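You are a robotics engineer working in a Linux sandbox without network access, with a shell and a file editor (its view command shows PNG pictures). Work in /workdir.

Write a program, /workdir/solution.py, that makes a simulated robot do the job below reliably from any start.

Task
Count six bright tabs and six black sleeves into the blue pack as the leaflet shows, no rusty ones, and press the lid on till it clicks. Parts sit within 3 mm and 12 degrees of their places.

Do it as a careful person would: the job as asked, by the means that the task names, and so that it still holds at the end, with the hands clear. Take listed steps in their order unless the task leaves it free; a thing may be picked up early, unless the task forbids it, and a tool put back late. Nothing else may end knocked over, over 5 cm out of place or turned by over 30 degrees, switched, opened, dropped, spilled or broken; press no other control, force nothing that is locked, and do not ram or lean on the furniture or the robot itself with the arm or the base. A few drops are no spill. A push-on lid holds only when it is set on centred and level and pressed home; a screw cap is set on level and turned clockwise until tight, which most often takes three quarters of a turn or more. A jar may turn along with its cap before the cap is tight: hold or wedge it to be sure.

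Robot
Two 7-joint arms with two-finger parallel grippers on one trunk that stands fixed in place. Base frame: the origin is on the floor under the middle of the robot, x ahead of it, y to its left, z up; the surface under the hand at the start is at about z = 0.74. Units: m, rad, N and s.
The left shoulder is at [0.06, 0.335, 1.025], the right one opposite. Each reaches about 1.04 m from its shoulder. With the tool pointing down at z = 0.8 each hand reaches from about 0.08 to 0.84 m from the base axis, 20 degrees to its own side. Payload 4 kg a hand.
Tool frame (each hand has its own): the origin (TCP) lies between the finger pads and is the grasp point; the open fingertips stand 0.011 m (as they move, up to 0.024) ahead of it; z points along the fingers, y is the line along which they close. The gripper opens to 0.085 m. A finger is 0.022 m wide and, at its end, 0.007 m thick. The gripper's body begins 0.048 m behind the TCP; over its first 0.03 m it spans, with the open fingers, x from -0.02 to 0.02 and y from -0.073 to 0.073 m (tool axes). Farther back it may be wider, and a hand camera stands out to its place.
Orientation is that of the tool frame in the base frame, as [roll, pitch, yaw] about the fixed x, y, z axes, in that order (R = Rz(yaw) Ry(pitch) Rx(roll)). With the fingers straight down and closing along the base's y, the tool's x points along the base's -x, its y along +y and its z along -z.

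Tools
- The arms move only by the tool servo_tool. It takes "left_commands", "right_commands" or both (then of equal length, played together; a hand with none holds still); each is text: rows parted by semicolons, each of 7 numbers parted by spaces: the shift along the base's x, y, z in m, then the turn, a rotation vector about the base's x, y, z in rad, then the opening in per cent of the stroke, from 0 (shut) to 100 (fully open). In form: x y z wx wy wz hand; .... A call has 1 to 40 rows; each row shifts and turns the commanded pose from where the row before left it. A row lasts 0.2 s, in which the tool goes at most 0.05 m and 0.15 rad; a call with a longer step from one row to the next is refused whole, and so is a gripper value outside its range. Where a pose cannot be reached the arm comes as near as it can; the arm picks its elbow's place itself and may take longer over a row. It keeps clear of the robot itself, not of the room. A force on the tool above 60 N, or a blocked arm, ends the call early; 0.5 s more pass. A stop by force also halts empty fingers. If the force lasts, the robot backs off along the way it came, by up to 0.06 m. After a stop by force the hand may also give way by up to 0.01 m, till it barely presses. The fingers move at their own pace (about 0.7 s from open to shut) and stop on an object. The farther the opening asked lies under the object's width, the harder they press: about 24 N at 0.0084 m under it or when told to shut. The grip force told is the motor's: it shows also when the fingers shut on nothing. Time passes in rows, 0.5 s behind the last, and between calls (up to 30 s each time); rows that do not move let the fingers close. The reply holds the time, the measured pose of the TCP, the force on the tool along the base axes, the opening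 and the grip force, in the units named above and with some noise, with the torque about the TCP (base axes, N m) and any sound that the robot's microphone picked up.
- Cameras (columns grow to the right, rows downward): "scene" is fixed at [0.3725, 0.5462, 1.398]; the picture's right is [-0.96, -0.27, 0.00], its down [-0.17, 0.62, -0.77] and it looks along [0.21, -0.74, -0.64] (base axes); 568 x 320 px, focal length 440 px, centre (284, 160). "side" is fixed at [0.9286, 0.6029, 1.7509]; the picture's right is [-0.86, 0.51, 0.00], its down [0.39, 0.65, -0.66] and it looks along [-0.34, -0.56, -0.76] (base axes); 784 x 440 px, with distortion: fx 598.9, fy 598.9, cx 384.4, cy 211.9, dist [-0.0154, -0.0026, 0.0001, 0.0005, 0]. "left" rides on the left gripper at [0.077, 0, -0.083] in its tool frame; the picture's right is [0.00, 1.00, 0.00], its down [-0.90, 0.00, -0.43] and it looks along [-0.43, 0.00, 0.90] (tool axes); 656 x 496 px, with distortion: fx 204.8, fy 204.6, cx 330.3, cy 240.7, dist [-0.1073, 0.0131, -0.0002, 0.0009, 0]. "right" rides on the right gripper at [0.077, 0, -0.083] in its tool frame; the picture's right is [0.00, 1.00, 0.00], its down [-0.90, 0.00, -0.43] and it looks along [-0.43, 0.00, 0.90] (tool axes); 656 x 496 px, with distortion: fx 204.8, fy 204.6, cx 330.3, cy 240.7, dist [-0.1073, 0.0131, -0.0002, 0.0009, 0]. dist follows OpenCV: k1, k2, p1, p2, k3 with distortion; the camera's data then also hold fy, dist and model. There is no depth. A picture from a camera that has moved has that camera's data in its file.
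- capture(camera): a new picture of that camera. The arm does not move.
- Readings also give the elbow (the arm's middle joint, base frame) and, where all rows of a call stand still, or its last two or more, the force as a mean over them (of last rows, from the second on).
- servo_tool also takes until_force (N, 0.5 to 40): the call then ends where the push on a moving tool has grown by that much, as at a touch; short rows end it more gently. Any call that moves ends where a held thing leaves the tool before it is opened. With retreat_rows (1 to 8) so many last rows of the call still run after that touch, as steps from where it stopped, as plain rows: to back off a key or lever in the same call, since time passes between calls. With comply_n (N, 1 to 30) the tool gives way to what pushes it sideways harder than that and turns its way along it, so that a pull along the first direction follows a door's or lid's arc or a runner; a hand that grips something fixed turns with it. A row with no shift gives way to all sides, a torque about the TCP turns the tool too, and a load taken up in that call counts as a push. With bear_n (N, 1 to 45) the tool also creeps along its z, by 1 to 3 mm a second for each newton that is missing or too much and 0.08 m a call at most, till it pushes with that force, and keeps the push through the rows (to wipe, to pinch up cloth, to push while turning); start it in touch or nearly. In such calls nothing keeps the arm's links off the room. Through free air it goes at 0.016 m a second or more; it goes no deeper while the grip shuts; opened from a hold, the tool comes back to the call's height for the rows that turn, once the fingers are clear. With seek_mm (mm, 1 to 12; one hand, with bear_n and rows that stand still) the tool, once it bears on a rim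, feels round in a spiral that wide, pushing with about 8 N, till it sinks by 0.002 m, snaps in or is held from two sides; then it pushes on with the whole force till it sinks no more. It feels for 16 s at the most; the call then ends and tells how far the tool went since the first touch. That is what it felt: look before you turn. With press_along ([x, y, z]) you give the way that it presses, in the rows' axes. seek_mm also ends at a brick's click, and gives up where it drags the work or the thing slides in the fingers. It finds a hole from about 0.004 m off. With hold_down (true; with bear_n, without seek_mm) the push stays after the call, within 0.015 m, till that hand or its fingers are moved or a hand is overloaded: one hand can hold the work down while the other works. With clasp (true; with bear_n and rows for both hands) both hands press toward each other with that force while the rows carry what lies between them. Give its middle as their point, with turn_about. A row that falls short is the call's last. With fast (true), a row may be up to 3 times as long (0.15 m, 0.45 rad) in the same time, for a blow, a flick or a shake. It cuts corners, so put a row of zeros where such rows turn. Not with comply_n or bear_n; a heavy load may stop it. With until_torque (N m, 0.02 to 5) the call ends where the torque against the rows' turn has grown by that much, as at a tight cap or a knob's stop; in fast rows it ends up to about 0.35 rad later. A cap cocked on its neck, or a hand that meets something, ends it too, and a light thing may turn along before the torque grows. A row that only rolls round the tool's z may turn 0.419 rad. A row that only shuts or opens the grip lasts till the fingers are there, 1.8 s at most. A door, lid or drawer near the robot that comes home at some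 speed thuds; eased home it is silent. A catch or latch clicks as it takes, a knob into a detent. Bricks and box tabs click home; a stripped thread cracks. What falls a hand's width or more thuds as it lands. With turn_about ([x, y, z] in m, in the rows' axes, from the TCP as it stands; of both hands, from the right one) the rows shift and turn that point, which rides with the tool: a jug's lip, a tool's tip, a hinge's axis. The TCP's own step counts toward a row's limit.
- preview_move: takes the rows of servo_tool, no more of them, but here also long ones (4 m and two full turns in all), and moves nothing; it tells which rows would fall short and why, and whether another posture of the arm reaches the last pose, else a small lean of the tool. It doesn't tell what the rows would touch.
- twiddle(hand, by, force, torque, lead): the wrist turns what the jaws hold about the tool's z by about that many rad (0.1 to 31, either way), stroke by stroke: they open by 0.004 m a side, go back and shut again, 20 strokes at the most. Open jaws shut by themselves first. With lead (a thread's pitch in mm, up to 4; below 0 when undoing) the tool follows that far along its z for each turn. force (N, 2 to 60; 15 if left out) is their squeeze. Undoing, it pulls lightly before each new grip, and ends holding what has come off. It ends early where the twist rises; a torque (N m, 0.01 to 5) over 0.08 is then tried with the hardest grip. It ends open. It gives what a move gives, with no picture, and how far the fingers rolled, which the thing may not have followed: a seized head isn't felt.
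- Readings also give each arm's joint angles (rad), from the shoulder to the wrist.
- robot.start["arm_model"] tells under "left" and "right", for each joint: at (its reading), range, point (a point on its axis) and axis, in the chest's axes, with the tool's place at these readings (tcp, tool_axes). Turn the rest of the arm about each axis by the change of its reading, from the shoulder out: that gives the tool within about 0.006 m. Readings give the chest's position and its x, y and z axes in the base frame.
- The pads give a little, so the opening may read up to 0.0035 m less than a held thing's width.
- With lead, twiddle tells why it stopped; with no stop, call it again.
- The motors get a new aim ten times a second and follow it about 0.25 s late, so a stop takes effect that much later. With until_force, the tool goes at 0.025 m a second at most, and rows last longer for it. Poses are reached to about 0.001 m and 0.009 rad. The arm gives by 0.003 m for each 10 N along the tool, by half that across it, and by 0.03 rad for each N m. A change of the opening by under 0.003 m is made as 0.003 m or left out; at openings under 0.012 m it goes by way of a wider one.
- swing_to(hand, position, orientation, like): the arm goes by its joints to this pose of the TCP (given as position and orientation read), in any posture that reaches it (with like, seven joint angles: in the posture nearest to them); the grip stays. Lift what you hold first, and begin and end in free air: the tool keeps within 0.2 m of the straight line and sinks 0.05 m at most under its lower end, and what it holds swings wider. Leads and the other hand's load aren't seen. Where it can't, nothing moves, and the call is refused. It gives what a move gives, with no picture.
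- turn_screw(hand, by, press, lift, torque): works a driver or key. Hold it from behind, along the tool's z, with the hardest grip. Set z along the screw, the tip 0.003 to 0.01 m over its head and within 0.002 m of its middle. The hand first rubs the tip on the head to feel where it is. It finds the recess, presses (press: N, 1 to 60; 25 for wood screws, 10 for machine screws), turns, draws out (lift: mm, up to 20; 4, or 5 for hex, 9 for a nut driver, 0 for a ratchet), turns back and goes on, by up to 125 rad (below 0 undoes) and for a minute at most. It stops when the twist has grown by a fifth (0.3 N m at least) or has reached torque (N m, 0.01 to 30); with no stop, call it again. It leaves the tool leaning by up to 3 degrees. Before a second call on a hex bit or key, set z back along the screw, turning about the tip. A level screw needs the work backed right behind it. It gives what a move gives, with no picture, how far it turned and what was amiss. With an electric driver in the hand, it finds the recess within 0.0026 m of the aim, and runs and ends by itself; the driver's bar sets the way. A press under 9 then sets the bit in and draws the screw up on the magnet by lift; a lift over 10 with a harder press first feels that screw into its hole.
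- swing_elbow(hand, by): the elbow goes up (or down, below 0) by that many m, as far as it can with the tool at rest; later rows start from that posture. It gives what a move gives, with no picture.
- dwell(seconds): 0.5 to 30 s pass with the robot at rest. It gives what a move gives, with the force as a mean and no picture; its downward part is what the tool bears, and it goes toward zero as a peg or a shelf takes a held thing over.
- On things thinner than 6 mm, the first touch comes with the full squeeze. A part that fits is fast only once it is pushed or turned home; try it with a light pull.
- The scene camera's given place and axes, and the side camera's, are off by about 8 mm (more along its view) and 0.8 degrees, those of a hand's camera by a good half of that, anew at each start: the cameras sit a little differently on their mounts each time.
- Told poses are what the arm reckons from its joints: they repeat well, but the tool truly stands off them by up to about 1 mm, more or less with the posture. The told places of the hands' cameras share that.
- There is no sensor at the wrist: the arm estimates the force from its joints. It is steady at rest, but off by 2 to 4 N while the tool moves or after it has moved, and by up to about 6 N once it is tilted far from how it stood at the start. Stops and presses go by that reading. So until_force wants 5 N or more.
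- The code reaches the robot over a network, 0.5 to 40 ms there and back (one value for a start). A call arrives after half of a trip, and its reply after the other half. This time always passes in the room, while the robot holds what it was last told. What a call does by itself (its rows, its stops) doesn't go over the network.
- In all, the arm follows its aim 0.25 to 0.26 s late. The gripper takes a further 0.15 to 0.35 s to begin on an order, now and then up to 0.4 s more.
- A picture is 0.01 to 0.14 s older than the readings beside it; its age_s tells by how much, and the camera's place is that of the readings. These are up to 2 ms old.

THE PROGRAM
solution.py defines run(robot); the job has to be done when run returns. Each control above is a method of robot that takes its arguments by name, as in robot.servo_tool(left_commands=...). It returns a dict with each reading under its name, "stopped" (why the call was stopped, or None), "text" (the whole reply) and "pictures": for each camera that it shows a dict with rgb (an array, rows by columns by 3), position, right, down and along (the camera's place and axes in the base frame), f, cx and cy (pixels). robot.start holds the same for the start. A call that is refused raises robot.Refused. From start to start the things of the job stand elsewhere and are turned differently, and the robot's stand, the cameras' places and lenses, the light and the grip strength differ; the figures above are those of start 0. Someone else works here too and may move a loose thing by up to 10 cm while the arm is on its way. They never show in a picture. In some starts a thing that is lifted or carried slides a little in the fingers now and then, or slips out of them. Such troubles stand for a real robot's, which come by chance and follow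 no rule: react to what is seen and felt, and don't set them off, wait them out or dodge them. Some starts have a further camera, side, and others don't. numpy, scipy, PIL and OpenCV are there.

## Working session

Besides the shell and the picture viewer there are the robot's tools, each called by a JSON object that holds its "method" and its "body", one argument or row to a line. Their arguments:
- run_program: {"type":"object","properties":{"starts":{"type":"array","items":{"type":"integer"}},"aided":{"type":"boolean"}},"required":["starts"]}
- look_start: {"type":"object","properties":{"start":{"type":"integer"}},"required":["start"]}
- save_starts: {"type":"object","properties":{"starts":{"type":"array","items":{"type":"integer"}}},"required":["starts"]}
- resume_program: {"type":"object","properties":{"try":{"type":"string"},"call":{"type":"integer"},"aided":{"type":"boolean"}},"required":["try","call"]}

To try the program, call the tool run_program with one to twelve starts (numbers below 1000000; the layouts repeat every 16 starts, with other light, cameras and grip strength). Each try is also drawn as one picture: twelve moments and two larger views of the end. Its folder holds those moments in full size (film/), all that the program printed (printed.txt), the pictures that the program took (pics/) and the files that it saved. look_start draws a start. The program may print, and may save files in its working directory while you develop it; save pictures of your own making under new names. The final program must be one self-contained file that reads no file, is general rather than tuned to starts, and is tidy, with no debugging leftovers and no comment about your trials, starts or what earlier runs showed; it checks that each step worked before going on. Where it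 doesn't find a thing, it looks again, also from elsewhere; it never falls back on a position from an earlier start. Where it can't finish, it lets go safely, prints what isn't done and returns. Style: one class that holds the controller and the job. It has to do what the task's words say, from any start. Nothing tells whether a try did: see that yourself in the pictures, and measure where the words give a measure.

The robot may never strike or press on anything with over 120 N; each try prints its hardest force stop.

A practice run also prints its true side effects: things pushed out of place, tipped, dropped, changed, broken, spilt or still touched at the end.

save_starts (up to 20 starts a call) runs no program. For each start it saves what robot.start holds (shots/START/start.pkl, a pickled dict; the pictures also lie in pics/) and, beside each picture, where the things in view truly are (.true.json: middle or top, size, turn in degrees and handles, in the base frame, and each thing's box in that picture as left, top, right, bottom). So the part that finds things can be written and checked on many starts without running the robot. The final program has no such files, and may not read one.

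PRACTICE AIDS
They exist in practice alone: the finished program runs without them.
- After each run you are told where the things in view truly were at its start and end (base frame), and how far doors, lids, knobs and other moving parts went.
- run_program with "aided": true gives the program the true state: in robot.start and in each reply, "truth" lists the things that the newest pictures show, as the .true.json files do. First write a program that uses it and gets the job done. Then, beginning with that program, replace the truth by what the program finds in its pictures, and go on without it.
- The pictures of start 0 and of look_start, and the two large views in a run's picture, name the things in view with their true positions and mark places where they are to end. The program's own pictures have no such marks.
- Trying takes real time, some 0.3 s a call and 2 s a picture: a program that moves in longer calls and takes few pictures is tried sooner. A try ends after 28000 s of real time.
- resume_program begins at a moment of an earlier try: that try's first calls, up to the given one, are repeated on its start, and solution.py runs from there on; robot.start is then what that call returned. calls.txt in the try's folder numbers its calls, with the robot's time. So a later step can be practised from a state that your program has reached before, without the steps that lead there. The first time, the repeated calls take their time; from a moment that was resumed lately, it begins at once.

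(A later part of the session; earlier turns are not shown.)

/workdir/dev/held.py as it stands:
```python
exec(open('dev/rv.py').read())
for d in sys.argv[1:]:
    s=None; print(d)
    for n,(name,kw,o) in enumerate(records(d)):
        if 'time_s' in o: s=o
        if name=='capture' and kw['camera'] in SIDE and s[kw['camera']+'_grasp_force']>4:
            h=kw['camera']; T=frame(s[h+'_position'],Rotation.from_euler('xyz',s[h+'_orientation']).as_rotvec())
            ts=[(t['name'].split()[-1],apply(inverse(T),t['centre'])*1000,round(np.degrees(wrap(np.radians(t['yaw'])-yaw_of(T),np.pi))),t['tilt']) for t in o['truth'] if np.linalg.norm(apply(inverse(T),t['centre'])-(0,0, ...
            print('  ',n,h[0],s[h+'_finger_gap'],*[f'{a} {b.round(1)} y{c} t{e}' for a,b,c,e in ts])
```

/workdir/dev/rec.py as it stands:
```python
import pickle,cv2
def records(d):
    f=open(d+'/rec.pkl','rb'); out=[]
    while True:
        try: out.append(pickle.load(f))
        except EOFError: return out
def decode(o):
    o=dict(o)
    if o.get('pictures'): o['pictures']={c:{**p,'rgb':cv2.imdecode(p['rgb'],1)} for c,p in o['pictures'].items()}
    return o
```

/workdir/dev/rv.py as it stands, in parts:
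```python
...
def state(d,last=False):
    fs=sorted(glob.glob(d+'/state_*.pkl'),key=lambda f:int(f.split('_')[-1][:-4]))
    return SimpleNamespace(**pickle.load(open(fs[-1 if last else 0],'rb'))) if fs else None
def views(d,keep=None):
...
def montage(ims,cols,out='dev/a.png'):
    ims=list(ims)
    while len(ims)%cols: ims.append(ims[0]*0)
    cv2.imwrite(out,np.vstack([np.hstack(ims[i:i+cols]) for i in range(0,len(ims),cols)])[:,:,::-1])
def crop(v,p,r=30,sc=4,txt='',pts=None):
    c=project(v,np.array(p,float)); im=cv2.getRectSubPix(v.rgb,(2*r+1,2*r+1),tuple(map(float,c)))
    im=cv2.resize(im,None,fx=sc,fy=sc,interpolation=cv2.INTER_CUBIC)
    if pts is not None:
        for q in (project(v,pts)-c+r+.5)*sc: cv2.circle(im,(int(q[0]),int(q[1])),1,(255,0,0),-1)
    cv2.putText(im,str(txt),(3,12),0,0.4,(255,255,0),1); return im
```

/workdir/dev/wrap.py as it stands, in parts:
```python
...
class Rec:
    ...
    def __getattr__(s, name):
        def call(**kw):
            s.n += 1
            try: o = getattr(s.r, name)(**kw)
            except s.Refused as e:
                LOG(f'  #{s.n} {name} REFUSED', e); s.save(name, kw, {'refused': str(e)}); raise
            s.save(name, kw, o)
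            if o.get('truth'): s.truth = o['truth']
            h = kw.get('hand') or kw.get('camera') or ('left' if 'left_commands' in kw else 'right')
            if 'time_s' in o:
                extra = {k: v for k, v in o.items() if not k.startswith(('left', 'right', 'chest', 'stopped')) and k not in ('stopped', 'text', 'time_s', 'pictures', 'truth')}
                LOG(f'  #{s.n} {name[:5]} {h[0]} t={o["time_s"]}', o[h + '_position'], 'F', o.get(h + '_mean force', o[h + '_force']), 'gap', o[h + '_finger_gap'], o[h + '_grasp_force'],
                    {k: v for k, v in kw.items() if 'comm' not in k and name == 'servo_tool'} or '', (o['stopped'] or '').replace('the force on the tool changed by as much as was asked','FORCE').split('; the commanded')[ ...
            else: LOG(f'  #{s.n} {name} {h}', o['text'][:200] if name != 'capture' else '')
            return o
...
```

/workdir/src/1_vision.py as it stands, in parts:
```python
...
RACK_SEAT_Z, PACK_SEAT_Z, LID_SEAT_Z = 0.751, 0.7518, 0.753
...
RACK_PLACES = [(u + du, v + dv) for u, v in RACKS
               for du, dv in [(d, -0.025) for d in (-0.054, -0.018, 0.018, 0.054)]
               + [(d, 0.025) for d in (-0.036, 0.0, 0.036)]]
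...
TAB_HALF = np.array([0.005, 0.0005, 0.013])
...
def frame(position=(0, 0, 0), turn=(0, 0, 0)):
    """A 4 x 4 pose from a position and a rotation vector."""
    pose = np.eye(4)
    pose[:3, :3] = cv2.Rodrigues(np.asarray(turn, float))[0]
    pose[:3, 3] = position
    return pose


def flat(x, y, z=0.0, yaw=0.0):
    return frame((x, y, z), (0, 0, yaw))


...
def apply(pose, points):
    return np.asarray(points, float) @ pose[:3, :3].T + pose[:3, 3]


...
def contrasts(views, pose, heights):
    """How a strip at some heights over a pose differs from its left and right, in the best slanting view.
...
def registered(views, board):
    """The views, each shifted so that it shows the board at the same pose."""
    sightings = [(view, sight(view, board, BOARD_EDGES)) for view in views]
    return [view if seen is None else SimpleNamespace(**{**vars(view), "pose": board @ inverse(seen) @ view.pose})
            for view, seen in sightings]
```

{"method": "run_program", "body": {
  "starts": [0,2,3,4,5,7,8,11,12,15],
  "aided": true
}}

```text
start 0: the program ran to its end; ended at 416 s after 293 calls; force stops 0; side effects: none; picture: runs/011_start0/film.png
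truly, at the start (base frame, m): bright steel tab middle [0.616, 0.158, 0.764], turned -93.0 degrees; black plastic sleeve middle [0.746, 0.126, 0.759], turned 126.0 degrees; black plastic sleeve middle [0.511, -0.006, 0.75], turned -22.0 degrees; bright steel tab middle [0.663, 0.102, 0.764], turned -93.0 degrees; black plastic sleeve middle [0.579, 0.15, 0.759], turned -87.0 degrees; black plastic sleeve middle [0.761, -0.034, 0.75], turned -63.0 degrees; black plastic sleeve middle [0.56, -0.292, 0.759], turned -106.0 degrees; black plastic sleeve middle [0.524, -0.158, 0.759], turned -37.0 degrees; clear pack lid middle [0.715, -0.154, 0.765], turned -112.0 degrees; rusty reject tab middle [0.612, 0.087, 0.764], turned -93.0 degrees; blue pack middle [0.607, -0.08, 0.755], turned -93.0 degrees; counting work board middle [0.637, -0.082, 0.75], turned -93.0 degrees
truly, at the end (base frame, m): bright steel tab middle [0.616, 0.158, 0.764], turned -93.0 degrees; black plastic sleeve middle [0.746, 0.126, 0.759], turned 126.0 degrees; bright steel tab middle [0.625, -0.022, 0.765], turned -94.0 degrees; black plastic sleeve middle [0.511, -0.006, 0.75], turned -22.0 degrees; bright steel tab middle [0.624, -0.045, 0.765], turned -93.0 degrees; black plastic sleeve middle [0.579, 0.15, 0.759], turned -87.0 degrees; black plastic sleeve middle [0.761, -0.034, 0.75], turned -63.0 degrees; bright steel tab middle [0.618, -0.139, 0.765], turned -93.0 degrees; bright steel tab middle [0.621, -0.092, 0.765], turned -93.0 degrees; black plastic sleeve middle [0.56, -0.292, 0.759], turned -106.0 degrees; black plastic sleeve middle [0.524, -0.158, 0.759], turned -36.0 degrees; bright steel tab middle [0.619, -0.116, 0.765], turned -93.0 degrees; clear pack lid middle [0.715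, -0.154, 0.765], turned -112.0 degrees; rusty reject tab middle [0.643, -0.232, 0.764], turned -93.0 degrees; rusty reject tab middle [0.612, 0.087, 0.764], turned -93.0 degrees; blue pack middle [0.607, -0.08, 0.755], turned -93.0 degrees
no bright tab is within reach
no bright tab is within reach
no bright tab is within reach
no bright tab is within reach
no bright tab is within reach
slots 5 pockets 0 closed False cpu 27

start 2: the program ran to its end; ended at 450 s after 278 calls; force stops 0; side effects: none; picture: runs/011_start2/film.png
truly, at the start (base frame, m): bright steel tab middle [0.575, 0.194, 0.764], turned -91.0 degrees; black plastic sleeve middle [0.501, -0.038, 0.759], turned 55.0 degrees; black plastic sleeve middle [0.501, 0.131, 0.759], turned 77.0 degrees; bright steel tab middle [0.623, 0.139, 0.764], turned -91.0 degrees; black plastic sleeve middle [0.52, 0.099, 0.759], turned -126.0 degrees; black plastic sleeve middle [0.595, 0.059, 0.759], turned -71.0 degrees; black plastic sleeve middle [0.519, -0.258, 0.759], turned 94.0 degrees; black plastic sleeve middle [0.747, -0.114, 0.75], turned 22.0 degrees; bright steel tab middle [0.615, -0.267, 0.764], turned -91.0 degrees; clear pack lid middle [0.673, -0.006, 0.765], turned 71.0 degrees; blue pack middle [0.575, -0.045, 0.755], turned -91.0 degrees; counting work board middle [0.604, -0.046, 0.75], turned -91.0 degrees
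truly, at the end (base frame, m): bright steel tab middle [0.589, 0.014, 0.765], turned -91.0 degrees; black plastic sleeve middle [0.56, -0.103, 0.762], turned 88.0 degrees; bright steel tab middle [0.589, -0.034, 0.765], turned -91.0 degrees; black plastic sleeve middle [0.562, -0.057, 0.762], turned 89.0 degrees; bright steel tab middle [0.588, -0.01, 0.765], turned -91.0 degrees; black plastic sleeve middle [0.561, -0.032, 0.762], turned -93.0 degrees; black plastic sleeve middle [0.563, 0.014, 0.762], turned -91.0 degrees; bright steel tab middle [0.588, -0.104, 0.765], turned -91.0 degrees; bright steel tab middle [0.587, -0.08, 0.765], turned -91.0 degrees; black plastic sleeve middle [0.561, -0.08, 0.762], turned 90.0 degrees; black plastic sleeve middle [0.562, -0.009, 0.762], turned 90.0 degrees; bright steel tab middle [0.588, -0.057, 0.765], turned -91.0 degrees; clear pack lid middle [0.574, -0.045, 0.768], turned 89.0 degrees; rusty reject tab middle [0.573, 0.122, 0.764], turned -91.0 degrees; rusty reject tab middle [0.616, -0.195, 0.764], turned -91.0 degrees; blue pack middle [0.574, -0.045, 0.755], turned -91.0 degrees
slots 6 pockets 6 closed True cpu 13

start 3: the program ran to its end; ended at 566 s after 361 calls; force stops 0; side effects: none; picture: runs/011_start3/film.png
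truly, at the start (base frame, m): bright steel tab middle [0.587, 0.246, 0.764], turned -88.0 degrees; black plastic sleeve middle [0.716, 0.151, 0.759], turned 0.0 degrees; black plastic sleeve middle [0.541, 0.19, 0.759], turned 26.0 degrees; bright steel tab middle [0.638, 0.193, 0.764], turned -88.0 degrees; black plastic sleeve middle [0.693, 0.137, 0.759], turned -17.0 degrees; black plastic sleeve middle [0.666, 0.183, 0.759], turned -100.0 degrees; black plastic sleeve middle [0.693, -0.245, 0.759], turned 47.0 degrees; black plastic sleeve middle [0.541, -0.21, 0.759], turned -29.0 degrees; bright steel tab middle [0.649, -0.212, 0.764], turned -88.0 degrees; clear pack lid middle [0.739, -0.085, 0.765], turned 84.0 degrees; rusty reject tab middle [0.647, -0.14, 0.764], turned -88.0 degrees; blue pack middle [0.598, 0.007, 0.755], turned -88.0 degrees; counting work board middle [0.628, 0.008, 0.75], turned -88.0 degrees
truly, at the end (base frame, m): bright steel tab middle [0.613, 0.066, 0.765], turned -88.0 degrees; black plastic sleeve middle [0.586, 0.018, 0.762], turned -90.0 degrees; black plastic sleeve middle [0.585, 0.065, 0.762], turned -89.0 degrees; bright steel tab middle [0.614, 0.019, 0.765], turned -89.0 degrees; black plastic sleeve middle [0.587, -0.005, 0.762], turned -89.0 degrees; black plastic sleeve middle [0.586, 0.042, 0.762], turned -89.0 degrees; bright steel tab middle [0.615, -0.028, 0.765], turned -88.0 degrees; bright steel tab middle [0.615, -0.051, 0.765], turned -88.0 degrees; black plastic sleeve middle [0.588, -0.028, 0.762], turned 91.0 degrees; black plastic sleeve middle [0.589, -0.052, 0.762], turned 92.0 degrees; bright steel tab middle [0.613, -0.004, 0.765], turned -88.0 degrees; clear pack lid middle [0.6, 0.007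, 0.768], turned 92.0 degrees; rusty reject tab middle [0.589, 0.174, 0.764], turned -88.0 degrees; rusty reject tab middle [0.648, -0.14, 0.764], turned -88.0 degrees; blue pack middle [0.6, 0.007, 0.755], turned -88.0 degrees; counting work board middle [0.628, 0.008, 0.75], turned -88.0 degrees
the left arm was stopped on its way
the right arm was stopped on its way
slots 6 pockets 6 closed True cpu 20

start 4: the program ran to its end; ended at 591 s after 396 calls; force stops 0; side effects: none; picture: runs/011_start4/film.png
truly, at the start (base frame, m): bright steel tab middle [0.686, 0.121, 0.764], turned -97.0 degrees; black plastic sleeve middle [0.781, 0.182, 0.75], turned -172.0 degrees; bright steel tab middle [0.673, 0.013, 0.764], turned -97.0 degrees; black plastic sleeve middle [0.835, 0.04, 0.744], turned 83.0 degrees; bright steel tab middle [0.729, 0.061, 0.764], turned -97.0 degrees; black plastic sleeve middle [0.606, -0.131, 0.759], turned -149.0 degrees; black plastic sleeve middle [0.617, -0.217, 0.759], turned -86.0 degrees; bright steel tab middle [0.639, -0.283, 0.764], turned -97.0 degrees; bright steel tab middle [0.635, -0.318, 0.764], turned -97.0 degrees; black plastic sleeve middle [0.623, -0.06, 0.759], turned -27.0 degrees; black plastic sleeve middle [0.708, -0.021, 0.759], turned -9.0 degrees; bright steel tab middle [0.683, -0.342, 0.764], turned -97.0 degrees; clear pack lid middle [0.767, -0.228, 0.765], turned -108.0 degrees; rusty reject tab middle [0.678, 0.049, 0.764], turned -97.0 degrees; rusty reject tab middle [0.691, -0.27, 0.764], turned -97.0 degrees; blue pack middle [0.663, -0.117, 0.755], turned -97.0 degrees
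truly, at the end (base frame, m): bright steel tab middle [0.68, -0.082, 0.765], turned -95.0 degrees; black plastic sleeve middle [0.655, -0.057, 0.762], turned 83.0 degrees; bright steel tab middle [0.678, -0.106, 0.765], turned -96.0 degrees; black plastic sleeve middle [0.827, -0.028, 0.744], turned 45.0 degrees; bright steel tab middle [0.682, -0.059, 0.765], turned -95.0 degrees; black plastic sleeve middle [0.645, -0.173, 0.762], turned -95.0 degrees; black plastic sleeve middle [0.648, -0.15, 0.762], turned -95.0 degrees; bright steel tab middle [0.673, -0.176, 0.765], turned -95.0 degrees; bright steel tab middle [0.674, -0.152, 0.765], turned -95.0 degrees; black plastic sleeve middle [0.65, -0.126, 0.762], turned 83.0 degrees; black plastic sleeve middle [0.651, -0.104, 0.762], turned 85.0 degrees; bright steel tab middle [0.675, -0.129, 0.765], turned -95.0 degrees; clear pack lid middle [0.767, -0.228, 0.765], turned -108.0 degrees; rusty reject tab middle [0.691, -0.27, 0.764], turned -97.0 degrees; blue pack middle [0.663, -0.116, 0.755], turned -95.0 degrees; counting work board middle [0.693, -0.121, 0.75], turned -97.0 degrees
no bright tab is within reach
no sleeve is within reach
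the fingers found nothing to hold
no sleeve is within reach
no sleeve is within reach
slots 6 pockets 5 closed False cpu 28

start 5: the program ran to its end; ended at 512 s after 292 calls; force stops 0; side effects: none; picture: runs/011_start5/film.png
truly, at the start (base frame, m): bright steel tab middle [0.666, 0.233, 0.764], turned -87.0 degrees; black plastic sleeve middle [0.572, 0.193, 0.75], turned 83.0 degrees; bright steel tab middle [0.671, 0.125, 0.764], turned -87.0 degrees; black plastic sleeve middle [0.599, 0.083, 0.759], turned 120.0 degrees; bright steel tab middle [0.719, 0.181, 0.764], turned -87.0 degrees; black plastic sleeve middle [0.829, 0.132, 0.75], turned -53.0 degrees; black plastic sleeve middle [0.635, -0.179, 0.759], turned 126.0 degrees; black plastic sleeve middle [0.774, -0.234, 0.759], turned 84.0 degrees; black plastic sleeve middle [0.585, -0.038, 0.75], turned 4.0 degrees; clear pack lid middle [0.774, -0.001, 0.765], turned -87.0 degrees; rusty reject tab middle [0.669, 0.161, 0.764], turned -87.0 degrees; rusty reject tab middle [0.733, -0.152, 0.764], turned -87.0 degrees; blue pack middle [0.682, -0.005, 0.755], turned -87.0 degrees; counting work board middle [0.712, -0.004, 0.75], turned -87.0 degrees
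truly, at the end (base frame, m): bright steel tab middle [0.692, 0.053, 0.765], turned -88.0 degrees; black plastic sleeve middle [0.667, 0.028, 0.762], turned 92.0 degrees; bright steel tab middle [0.693, 0.03, 0.765], turned -89.0 degrees; black plastic sleeve middle [0.666, 0.052, 0.762], turned 90.0 degrees; bright steel tab middle [0.695, 0.006, 0.765], turned -87.0 degrees; black plastic sleeve middle [0.668, 0.005, 0.762], turned 97.0 degrees; black plastic sleeve middle [0.669, -0.042, 0.762], turned -88.0 degrees; bright steel tab middle [0.697, -0.041, 0.765], turned -87.0 degrees; bright steel tab middle [0.697, -0.065, 0.765], turned -88.0 degrees; black plastic sleeve middle [0.669, -0.018, 0.762], turned 92.0 degrees; black plastic sleeve middle [0.67, -0.065, 0.762], turned 92.0 degrees; bright steel tab middle [0.696, -0.017, 0.765], turned -88.0 degrees; clear pack lid middle [0.681, -0.006, 0.768], turned -88.0 degrees; rusty reject tab middle [0.669, 0.161, 0.764], turned -87.0 degrees; rusty reject tab middle [0.733, -0.152, 0.764], turned -87.0 degrees
slots 6 pockets 6 closed True cpu 14

start 7: the program ran to its end; ended at 681 s after 441 calls; force stops 0; side effects: none; picture: runs/011_start7/film.png
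truly, at the start (base frame, m): bright steel tab middle [0.625, 0.154, 0.764], turned -87.0 degrees; black plastic sleeve middle [0.716, -0.181, 0.759], turned 138.0 degrees; bright steel tab middle [0.63, 0.046, 0.764], turned -87.0 degrees; black plastic sleeve middle [0.581, 0.122, 0.759], turned -34.0 degrees; bright steel tab middle [0.677, 0.103, 0.764], turned -87.0 degrees; black plastic sleeve middle [0.619, 0.21, 0.75], turned 179.0 degrees; black plastic sleeve middle [0.796, -0.226, 0.75], turned -82.0 degrees; bright steel tab middle [0.644, -0.251, 0.764], turned -87.0 degrees; bright steel tab middle [0.646, -0.287, 0.764], turned -87.0 degrees; black plastic sleeve middle [0.545, -0.014, 0.744], turned 93.0 degrees; black plastic sleeve middle [0.583, -0.322, 0.759], turned 17.0 degrees; bright steel tab middle [0.696, -0.303, 0.764], turned -87.0 degrees; clear pack lid middle [0.756, -0.059, 0.765], turned -106.0 degrees; rusty reject tab middle [0.693, -0.231, 0.764], turned -87.0 degrees; rusty reject tab middle [0.628, 0.082, 0.764], turned -87.0 degrees; blue pack middle [0.641, -0.084, 0.755], turned -87.0 degrees
truly, at the end (base frame, m): bright steel tab middle [0.65, -0.024, 0.765], turned -87.0 degrees; black plastic sleeve middle [0.628, -0.121, 0.762], turned -86.0 degrees; bright steel tab middle [0.652, -0.072, 0.765], turned -87.0 degrees; black plastic sleeve middle [0.624, -0.026, 0.762], turned -87.0 degrees; bright steel tab middle [0.652, -0.048, 0.765], turned -87.0 degrees; black plastic sleeve middle [0.625, -0.05, 0.762], turned 93.0 degrees; black plastic sleeve middle [0.551, -0.149, 0.744], turned -168.0 degrees; bright steel tab middle [0.656, -0.142, 0.765], turned -87.0 degrees; bright steel tab middle [0.655,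 -0.118, 0.765], turned -87.0 degrees; black plastic sleeve middle [0.627, -0.097, 0.762], turned 93.0 degrees; black plastic sleeve middle [0.629, -0.144, 0.762], turned 93.0 degrees; bright steel tab middle [0.654, -0.096, 0.765], turned -88.0 degrees; clear pack lid middle [0.756, -0.059, 0.765], turned -106.0 degrees; rusty reject tab middle [0.628, 0.082, 0.764], turned -87.0 degrees; rusty reject tab middle [0.693, -0.231, 0.764], turned -87.0 degrees; blue pack middle [0.64, -0.084, 0.755], turned -87.0 degrees
the right arm was stopped on its way
no sleeve is within reach
no sleeve is within reach
no sleeve is within reach
no sleeve is within reach
slots 6 pockets 5 closed False cpu 28

start 8: the program ran to its end; ended at 640 s after 414 calls; force stops 0; side effects: none; picture: runs/011_start8/film.png
truly, at the start (base frame, m): bright steel tab middle [0.681, 0.189, 0.764], turned -94.0 degrees; black plastic sleeve middle [0.761, 0.214, 0.759], turned -133.0 degrees; black plastic sleeve middle [0.584, 0.213, 0.75], turned 67.0 degrees; black plastic sleeve middle [0.63, -0.209, 0.759], turned -84.0 degrees; black plastic sleeve middle [0.559, -0.284, 0.75], turned 54.0 degrees; bright steel tab middle [0.649, -0.252, 0.764], turned -94.0 degrees; black plastic sleeve middle [0.832, -0.049, 0.75], turned -48.0 degrees; black plastic sleeve middle [0.644, -0.328, 0.75], turned 35.0 degrees; bright steel tab middle [0.698, -0.273, 0.764], turned -94.0 degrees; clear pack lid middle [0.761, -0.056, 0.765], turned -94.0 degrees; rusty reject tab middle [0.703, -0.201, 0.764], turned -94.0 degrees; rusty reject tab middle [0.676, 0.117, 0.764], turned -94.0 degrees; blue pack middle [0.669, -0.05, 0.755], turned -94.0 degrees; counting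 work board middle [0.699, -0.052, 0.75], turned -94.0 degrees
truly, at the end (base frame, m): bright steel tab middle [0.685, -0.038, 0.765], turned -94.0 degrees; black plastic sleeve middle [0.66, -0.014, 0.762], turned 86.0 degrees; bright steel tab middle [0.688, 0.008, 0.765], turned -94.0 degrees; black plastic sleeve middle [0.662, 0.011, 0.762], turned 86.0 degrees; bright steel tab middle [0.686, -0.015, 0.765], turned -94.0 degrees; black plastic sleeve middle [0.655, -0.084, 0.762], turned -94.0 degrees; black plastic sleeve middle [0.653, -0.107, 0.762], turned 82.0 degrees; bright steel tab middle [0.684, -0.062, 0.765], turned -94.0 degrees; bright steel tab middle [0.679, -0.109, 0.765], turned -94.0 degrees; black plastic sleeve middle [0.832, -0.049, 0.75], turned -48.0 degrees; black plastic sleeve middle [0.656, -0.06, 0.762], turned 86.0 degrees; bright steel tab middle [0.682, -0.085, 0.765], turned -94.0 degrees; clear pack lid middle [0.761, -0.056, 0.765], turned -94.0 degrees; rusty reject tab middle [0.703, -0.201, 0.764], turned -94.0 degrees; rusty reject tab middle [0.676, 0.117, 0.764], turned -94.0 degrees; blue pack middle [0.67, -0.049, 0.755], turned -94.0 degrees
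the right arm was stopped on its way
no bright tab is within reach
the right arm was stopped on its way
no sleeve is within reach
no sleeve is within reach
slots 6 pockets 5 closed False cpu 30

start 11: the program ran to its end; ended at 765 s after 475 calls; force stops 0; side effects: none; picture: runs/011_start11/film.png
truly, at the start (base frame, m): bright steel tab middle [0.654, 0.254, 0.764], turned -85.0 degrees; black plastic sleeve middle [0.593, 0.233, 0.759], turned 65.0 degrees; bright steel tab middle [0.663, 0.146, 0.764], turned -85.0 degrees; black plastic sleeve middle [0.576, 0.156, 0.745], turned 98.0 degrees; bright steel tab middle [0.709, 0.205, 0.764], turned -85.0 degrees; black plastic sleeve middle [0.611, 0.326, 0.75], turned -107.0 degrees; black plastic sleeve middle [0.595, -0.111, 0.75], turned 66.0 degrees; bright steel tab middle [0.689, -0.15, 0.764], turned -85.0 degrees; bright steel tab middle [0.692, -0.186, 0.764], turned -85.0 degrees; black plastic sleeve middle [0.658, -0.094, 0.759], turned 73.0 degrees; black plastic sleeve middle [0.851, -0.152, 0.75], turned 115.0 degrees; clear pack lid middle [0.701, -0.316, 0.756], turned -153.0 degrees; rusty reject tab middle [0.737, -0.128, 0.764], turned -85.0 degrees; rusty reject tab middle [0.66, 0.182, 0.764], turned -85.0 degrees; blue pack middle [0.68, 0.016, 0.755], turned -85.0 degrees; counting work board middle [0.71, 0.019, 0.75], turned -85.0 degrees
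truly, at the end (base frame, m): bright steel tab middle [0.689, 0.076, 0.765], turned -85.0 degrees; black plastic sleeve middle [0.664, 0.05, 0.762], turned 94.0 degrees; bright steel tab middle [0.691, 0.053, 0.765], turned -85.0 degrees; black plastic sleeve middle [0.452, -0.074, 0.745], turned -26.0 degrees; bright steel tab middle [0.692, 0.029, 0.765], turned -85.0 degrees; black plastic sleeve middle [0.662, 0.074, 0.762], turned 94.0 degrees; black plastic sleeve middle [0.672, -0.044, 0.762], turned 95.0 degrees; bright steel tab middle [0.697, -0.018, 0.765], turned -85.0 degrees; bright steel tab middle [0.699, -0.042, 0.765], turned -85.0 degrees; black plastic sleeve middle [0.67, -0.02, 0.762], turned 95.0 degrees; black plastic sleeve middle [0.668, 0.003, 0.762], turned 95.0 degrees; bright steel tab middle [0.695, 0.006, 0.765], turned -85.0 degrees; clear pack lid middle [0.701, -0.316, 0.756], turned -153.0 degrees; rusty reject tab middle [0.66, 0.182, 0.764], turned -85.0 degrees; rusty reject tab middle [0.737, -0.128, 0.764], turned -85.0 degrees; blue pack middle [0.68, 0.016, 0.755], turned -85.0 degrees
a sleeve isn't where it was
a sleeve isn't where it was
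a sleeve isn't where it was
a sleeve isn't where it was
a sleeve isn't where it was
slots 6 pockets 5 closed False cpu 32

start 12: the program ran to its end; ended at 562 s after 369 calls; force stops 0; side effects: none; picture: runs/011_start12/film.png
truly, at the start (base frame, m): black plastic sleeve middle [0.627, 0.21, 0.759], turned 17.0 degrees; black plastic sleeve middle [0.625, 0.185, 0.759], turned -101.0 degrees; black plastic sleeve middle [0.836, 0.085, 0.744], turned 90.0 degrees; black plastic sleeve middle [0.769, -0.269, 0.744], turned 10.0 degrees; black plastic sleeve middle [0.596, -0.178, 0.75], turned -2.0 degrees; black plastic sleeve middle [0.692, -0.286, 0.75], turned -116.0 degrees; clear pack lid middle [0.781, 0.208, 0.765], turned 88.0 degrees
truly, at the end (base frame, m): bright steel tab middle [0.701, 0.024, 0.765], turned -89.0 degrees; black plastic sleeve middle [0.674, 0.047, 0.762], turned -89.0 degrees; bright steel tab middle [0.7, 0.071, 0.765], turned -89.0 degrees; black plastic sleeve middle [0.673, 0.071, 0.762], turned -89.0 degrees; bright steel tab middle [0.7, 0.048, 0.765], turned -89.0 degrees; black plastic sleeve middle [0.836, 0.085, 0.744], turned 90.0 degrees; black plastic sleeve middle [0.769, -0.269, 0.744], turned 10.0 degrees; bright steel tab middle [0.702, -0.023, 0.765], turned -89.0 degrees; bright steel tab middle [0.703, -0.046, 0.765], turned -89.0 degrees; black plastic sleeve middle [0.675, -0.046, 0.762], turned 92.0 degrees; black plastic sleeve middle [0.676, -0.294, 0.744], turned -47.0 degrees; bright steel tab middle [0.701, 0.001, 0.765], turned -89.0 degrees; clear pack lid middle [0.781, 0.208, 0.765], turned 88.0 degrees; rusty reject tab middle [0.677, 0.178, 0.764], turned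 -89.0 degrees; rusty reject tab middle [0.735, -0.137, 0.764], turned -89.0 degrees
no bright tab is within reach
no bright tab is within reach
no bright tab is within reach
no bright tab is within reach
the right arm was stopped on its way
slots 6 pockets 3 closed False cpu 30

start 15: the program ran to its end; ended at 788 s after 501 calls; force stops 0; side effects: none; picture: runs/011_start15/film.png
truly, at the start (base frame, m): bright steel tab middle [0.582, 0.148, 0.764], turned -90.0 degrees; black plastic sleeve middle [0.656, 0.191, 0.75], turned 158.0 degrees; bright steel tab middle [0.581, 0.04, 0.764], turned -90.0 degrees; black plastic sleeve middle [0.541, 0.003, 0.759], turned -5.0 degrees; bright steel tab middle [0.632, 0.094, 0.764], turned -90.0 degrees; black plastic sleeve middle [0.676, -0.081, 0.759], turned 92.0 degrees; black plastic sleeve middle [0.581, -0.373, 0.744], turned -155.0 degrees; black plastic sleeve middle [0.481, -0.135, 0.75], turned 153.0 degrees; black plastic sleeve middle [0.74, 0.012, 0.75], turned -20.0 degrees; bright steel tab middle [0.628, -0.312, 0.764], turned -90.0 degrees; clear pack lid middle [0.705, -0.21, 0.765], turned -113.0 degrees; rusty reject tab middle [0.582, 0.076, 0.764], turned -90.0 degrees; rusty reject tab middle [0.629, -0.24, 0.764], turned -90.0 degrees; blue pack middle [0.585, -0.091, 0.755], turned -90.0 degrees; counting work board middle [0.615, -0.091, 0.75], turned -90.0 degrees
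truly, at the end (base frame, m): bright steel tab middle [0.599, -0.032, 0.765], turned -90.0 degrees; black plastic sleeve middle [0.572, -0.055, 0.762], turned 90.0 degrees; bright steel tab middle [0.599, -0.078, 0.765], turned -90.0 degrees; black plastic sleeve middle [0.572, -0.032, 0.762], turned -91.0 degrees; bright steel tab middle [0.599, -0.056, 0.765], turned -90.0 degrees; black plastic sleeve middle [0.571, -0.126, 0.762], turned 89.0 degrees; black plastic sleeve middle [0.442, 0.106, 0.745], turned -102.0 degrees; bright steel tab middle [0.598, -0.149, 0.765], turned -90.0 degrees; bright steel tab middle [0.598, -0.126, 0.765], turned -90.0 degrees; black plastic sleeve middle [0.571, -0.149, 0.762], turned -90.0 degrees; black plastic sleeve middle [0.571, -0.079, 0.762], turned -79.0 degrees; bright steel tab middle [0.599, -0.102, 0.765], turned -91.0 degrees; clear pack lid middle [0.705, -0.21, 0.765], turned -113.0 degrees; rusty reject tab middle [0.629, -0.24, 0.764], turned -90.0 degrees; rusty reject tab middle [0.582, 0.076, 0.764], turned -90.0 degrees; blue pack middle [0.584, -0.091, 0.755], turned -90.0 degrees
a sleeve isn't where it was
a sleeve isn't where it was
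a sleeve isn't where it was
a sleeve isn't where it was
the right arm was stopped on its way
slots 6 pockets 5 closed False cpu 30
```

```bash
cd /workdir && cat > dev/slips.py <<'EOF'
exec(open('dev/rv.py').read())
for d in sys.argv[1:]:
    R=records(d)
    for n,(name,kw,o) in enumerate(R):
        if o.get('stopped') and 'asked' not in o['stopped']:
            h='left' if 'left_commands' in kw else 'right'
            k=n-1
            while R[k][2].get(h+'_grasp_force',9)>4: k-=1
            s=R[k][2]; T=frame(s[h+'_position'],Rotation.from_euler('xyz',s[h+'_orientation']).as_rotvec()); src=apply(T,(0,0,.025))
            before=[t for r in R[:k] for t in (r[2].get('truth') or [])]
            it=min(before,key=lambda t:np.linalg.norm(t['centre']-src))
            after={tuple(t['centre']):t for r in R[n+3:n+30] if r[0]=='capture' for t in r[2]['truth'] if t['name']==it['name']}
            new=[t for t in after.values() if np.linalg.norm(t['centre']-src)<.01 or min(np.linalg.norm(np.subtract(t['centre'],b['centre'])) for b in before)>.004]
            print(d[-7:],n,'t',o['time_s'],'dt',round(o['time_s']-s['time_s'],1),o['stopped'][11:17],o['stopped'][-25:],it['name'][-6:],it['centre'],'t',it['tilt'],'moved',(np.subtract(o[h+'_position'],s[h+'_position'])*1000).round(),'->',[(t['centre'],t['tilt']) for t in new],o.get('heard'))
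EOF
python3 dev/slips.py runs/011_start* runs/010_start0; python3 dev/held.py runs/011_start* | awk '/runs/{d=$1} /\[/{s=$0; gsub(/[\[\]]/," ",s); split(s,a," "); x=a[5]; z=a[7]; t=substr(a[9],2)+0; y=substr(a[8],2)+0; if (x>1.6||x<-1.6||t>2||y>5||y<-5||z>29) print d, $0}'
```

```text
start12 337 t 517.4 dt 3.2 row 5  e is now the measured one sleeve [0.692, -0.286, 0.75] t 0 moved [ 0.  0. 21.] -> [([0.676, -0.294, 0.744], 90)] None
start15 393 t 622.0 dt 7.5 row 6  e is now the measured one sleeve [0.423, 0.111, 0.744] t 90 moved [ -1. -50.   8.] -> [([0.423, 0.058, 0.744], 90)] None
start15 468 t 740.8 dt 4.4 row 4  e is now the measured one sleeve [0.423, 0.11, 0.751] t 1 moved [ 16. -23.  73.] -> [([0.442, 0.106, 0.745], 90)] None
_start3 82 t 131.5 dt 2.6 row 5  e is now the measured one el tab [0.59, 0.138, 0.764] t 0 moved [-0.  0. 21.] -> [([0.59, 0.138, 0.764], 0)] None
_start3 121 t 179.7 dt 2.7 row 5  e is now the measured one el tab [0.598, -0.16, 0.764] t 0 moved [ 0. -0. 20.] -> [([0.598, -0.16, 0.764], 0)] None
_start7 234 t 386.5 dt 5.4 row 10 e is now the measured one sleeve [0.48, -0.142, 0.751] t 1 moved [79. 24. 72.] -> [([0.551, -0.149, 0.744], 90)] None
_start8 90 t 154.0 dt 4.3 row 4  e is now the measured one el tab [0.652, -0.216, 0.764] t 0 moved [ 8. 39. 60.] -> [([0.651, -0.216, 0.764], 7)] None
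_start8 270 t 434.5 dt 4.6 row 6  e is now the measured one sleeve [0.644, -0.328, 0.75] t 0 moved [  4. 114.  71.] -> [([0.644, -0.278, 0.77], 0)] None
_start0 57 t 93.1 dt 4.2 row 4  e is now the measured one el tab [0.639, -0.304, 0.764] t 0 moved [-3. 32. 61.] -> [([0.638, -0.304, 0.764], 4)] None
runs/011_start0    125 r 0.0008 tab [ 0.7 -0.5 31.6] y0 t0
runs/011_start11    77 r 0.0009 tab [ 1.7 -0.6 25.8] y0 t0
runs/011_start15    193 l 0.0087 sleeve [-1.  -0.3 29.2] y12 t1
runs/011_start3    217 l 0.0009 tab [-0.8  0.6 31.3] y0 t0
runs/011_start3    276 l 0.0084 sleeve [-5.6  0.1 27.6] y-1 t0
runs/011_start4    153 r 0.0007 tab [-2.3 -0.  33.7] y1 t1
runs/011_start5    62 l 0.0008 tab [-1.7 -0.  26.9] y0 t0
runs/011_start5    81 l 0.0008 tab [-1.7 -0.7 25.9] y0 t0
runs/011_start5    219 r 0.008 sleeve [-2.3 -0.2 27.4] y1 t0
runs/011_start5    251 l 0.008 sleeve [-1.8 -0.9 27.7] y-1 t0
runs/011_start8    147 l 0.0009 tab [-2.1 -0.4 27.5] y0 t0
runs/011_start8    314 r 0.0081 sleeve [-1.7 -0.2 26.3] y0 t1
```

```bash
cd /workdir
cat > dev/t15.py <<'EOF'
exec(open('dev/rv.py').read())
ims=[]
for d in sorted(glob.glob('runs/011_start*')):
    st=state(d); V=views(d,range(1,34)); vs=registered(list(V.values()),st.board)
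    tr={tuple(t['centre']):t['name'][0] for v in vs for t in v.truth if 'tab' in t['name']}
    out={'b':[],'r':[],'-':[]}
    for place in RACK_PLACES:
        pose = st.board @ flat(*place, RACK_SEAT_Z + TAB_HALF[2])
        k=next((n for c,n in tr.items() if np.linalg.norm(c-pose[:3,3])<.005),'-')
        seen = contrasts(vs, pose, (0.008, 0.0131))
        a=np.abs(seen[0]).mean(axis=1).min(); out[k].append(round(100*(seen[2].mean() if k=='r' else a)))
        if k=='b' and a<.08 and len(ims)<12:
            v=V[12 if place[0]<0 else 27]; ims.append(crop(v,pose[:3,3],27,6,d[-2:]))
    print(d[-2:],out)
montage(ims,4)
EOF
python3 dev/t15.py
```

```text
Traceback (most recent call last):
  File "/workdir/dev/t15.py", line 11, in <module>
    a=np.abs(seen[0]).mean(axis=1).min(); out[k].append(round(100*(seen[2].mean() if k=='r' else a)))
             ~~~~^^^
TypeError: 'NoneType' object is not subscriptable
```

View /workdir/dev/a.png

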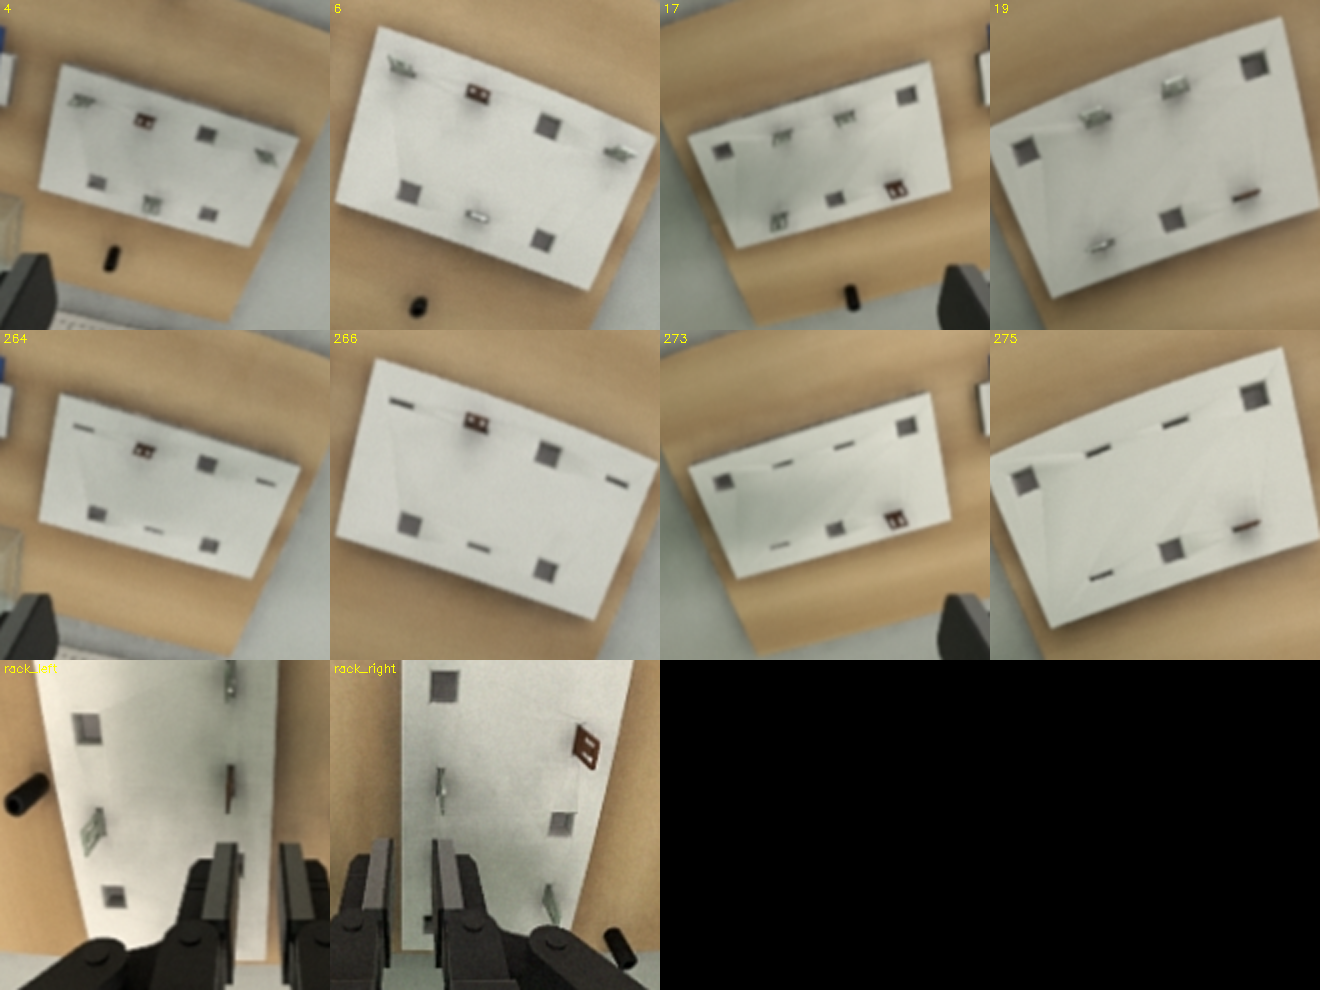

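```bash
cd /workdir && sed -i 's/^        a=np.abs(seen/        if seen is None: out[k].append(place); continue\n        a=np.abs(seen/; s/^montage(ims,4)/if ims: montage(ims,4)/' dev/t15.py && python3 dev/t15.py
```

```text
t0 {'b': [(-0.239, -0.035), 22, 29, 26, 29, 26], 'r': [13, 10], '-': [1, 1, 2, 2, 2, 1]}
11 {'b': [38, 18, 30, 25, 33, 36], 'r': [15, 11], '-': [1, 0, 1, 5, 4, 1]}
12 {'b': [(-0.239, -0.035), 32, 25, 28, 21, 29], 'r': [15, 8], '-': [2, 1, 1, 2, 2, 1]}
15 {'b': [28, 21, 25, 28, 31, 33], 'r': [12, 10], '-': [1, 1, 1, 4, 5, 2]}
t2 {'b': [35, 31, 26, 29, 30, 27], 'r': [13, 7], '-': [1, 2, 1, 3, 3, 1]}
t3 {'b': [36, 23, 28, 30, 28, 27], 'r': [13, 10], '-': [1, 0, 1, 3, 3, 1]}
t4 {'b': [(-0.239, -0.035), 33, 27, 27, 32, 36], 'r': [14, 12], '-': [1, 1, 2, 3, 2, 1]}
t5 {'b': [34, 27, 28, 32, 29, 33], 'r': [11, 10], '-': [1, 0, 1, 2, 1, 1]}
t7 {'b': [30, 34, 29, 32, 31, 33], 'r': [10, 14], '-': [1, 1, 1, 5, 2, 1]}
t8 {'b': [(-0.239, -0.035), 33, 30, 26, 26, 29], 'r': [12, 11], '-': [1, 1, 1, 2, 4, 1]}
```

```bash
cd /workdir && grep -A22 'prepare_sleeve' runs/011_start11/log.txt | cut -c1-135 | sed -n '25,80p'; grep '= truth' runs/011_start11/log.txt | grep -o '([^()]*t90)' | tr '\n' ' '
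```

```text
> prepare_sleeve
> pick_sleeve left cost0.9 lean0 (-148.7,-120.9,744.0,y-106 L s0.99)
> park right
  #249 servo r t=426.9 [0.3997, -0.2703, 0.9997] F [0.2, 0.9, 0.1] gap 0.0501 0.0   
  #250 servo l t=430.0 [0.572, 0.1565, 0.8053] F [1.3, 0.8, 1.3] gap 0.03 0.1   
  #251 capture left 
> refit (-148.7,-120.9,744.0,y-106 L s0.99)
= refit (-149.1,-121.5,744.0,y-106 L s0.99)
  #252 servo l t=431.6 [0.5719, 0.1565, 0.8053] F [1.33, 0.86, 1.41] gap 0.018 0.0   
> pick left cost0.9 lean0 (-149.1,-121.5,744.0,y-106 L s0.99)
  #253 servo l t=432.7 [0.5715, 0.1574, 0.7861] F [0.8, 0.4, 1.7] gap 0.018 0.0   
  #254 servo l t=434.9 [0.5718, 0.1574, 0.7653] F [0.1, 0.0, 1.2] gap 0.018 0.2 {'until_force': 6}  
  #255 servo l t=436.4 [0.5718, 0.1573, 0.7654] F [0.16, -0.06, 1.37] gap 0.0084 33.3   
> set_down left cost0.9 lean0 (-149.1,-121.5,744.0,y-106 L s0.99)
  #256 servo l t=437.9 [0.5708, 0.1578, 0.7857] F [1.9, 0.6, 1.1] gap 0.0084 32.9   
  #257 servo l t=442.1 [0.5194, 0.0055, 0.7811] F [-1.7, 1.5, 0.9] gap 0.0081 32.5   
  #258 servo l t=445.0 [0.5198, 0.005, 0.7654] F [1.2, 1.2, 2.6] gap 0.0081 32.3 {'until_force': 6}  
> release left cost0.9 lean0
  #259 servo l t=446.5 [0.5196, 0.0052, 0.7652] F [1.13, 1.33, 1.88] gap 0.018 0.0   
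  #260 servo l t=448.5 [0.5196, 0.0052, 0.7952] F [-0.1, 1.6, 0.0] gap 0.018 0.1   
> pack_sleeve
> prepare_sleeve
> pick_sleeve left cost6.1 lean36 (-0.0,-194.0,744.0,y150 L s0.99)
  #261 servo l t=451.5 [0.525, 0.0196, 0.8036] F [3.2, 3.5, -0.8] gap 0.03 0.1   
  #262 capture left 
> refit (-0.0,-194.0,744.0,y150 L s0.99)
!! refit a sleeve isn't where it was
!! pick_sleeve a sleeve isn't where it was
!! prepare_sleeve a sleeve isn't where it was
!! pack_sleeve a sleeve isn't where it was
  #263 servo l t=452.9 [0.5251, 0.0195, 0.8042] F [3.21, 3.32, -0.99] gap 0.0399 0.0   
  #264 servo l t=455.0 [0.5247, 0.0197, 0.8443] F [2.8, 3.4, -2.1] gap 0.0399 0.2   
> take_stock
> tour left
  #265 servo l t=458.7 [0.6803, 0.0148, 0.9006] F [0.9, 1.9, -0.2] gap 0.0849 0.0   
  #266 capture left 
  #267 servo l t=460.3 [0.8098, 0.027, 0.9009] F [-0.3, 1.9, 0.6] gap 0.0849 0.1   
  #268 capture left 
  #269 servo l t=462.5 [0.7916, 0.2255, 0.9001] F [2.8, 1.1, 0.5] gap 0.0849 0.1   
  #270 capture left 
  #271 servo l t=464.1 [0.6636, 0.2145, 0.8993] F [0.2, 1.1, 1.0] gap 0.0849 0.2   
  #272 capture left 
  #273 servo l t=465.5 [0.6448, 0.1877, 0.8206] F [0.4, 1.8, 2.2] gap 0.0849 0.2   
  #274 capture left 
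  #275 servo l t=467.7 [0.6588, 0.039, 0.8191] F [1.1, 0.8, 3.7] gap 0.0849 0.1   
  #276 capture left 
> tour right
> park left
  #277 servo l t=470.9 [0.3998, 0.27, 0.9999] F [0.8, 1.3, 0.4] gap 0.0849 0.0   
  #278 servo r t=474.1 [0.6802, 0.0147, 0.9001] F [-0.1, -1.1, -0.1] gap 0.0852 0.1   
  #279 capture right 
--
> prepare_sleeve
> pick_sleeve right cost0.4 lean0 (0.4,-192.8,744.0,y-30 L s0.85)
  #294 servo r t=496.2 [0.5179, 0.0006, 0.8056] F [0.8, -0.2, 1.1] gap 0.0303 0.2   
  #295 capture right 
(-148.8,-121.8,745,y183,t90) (-0.3,-192.7,745,y60,t90) (-2.6,-195.5,745,y-32,t90) (49.7,-194.9,745,y60,t90) (69.8,-264.9,745,y59,t90) (69.8,-264.9,745,y59,t90) 
```

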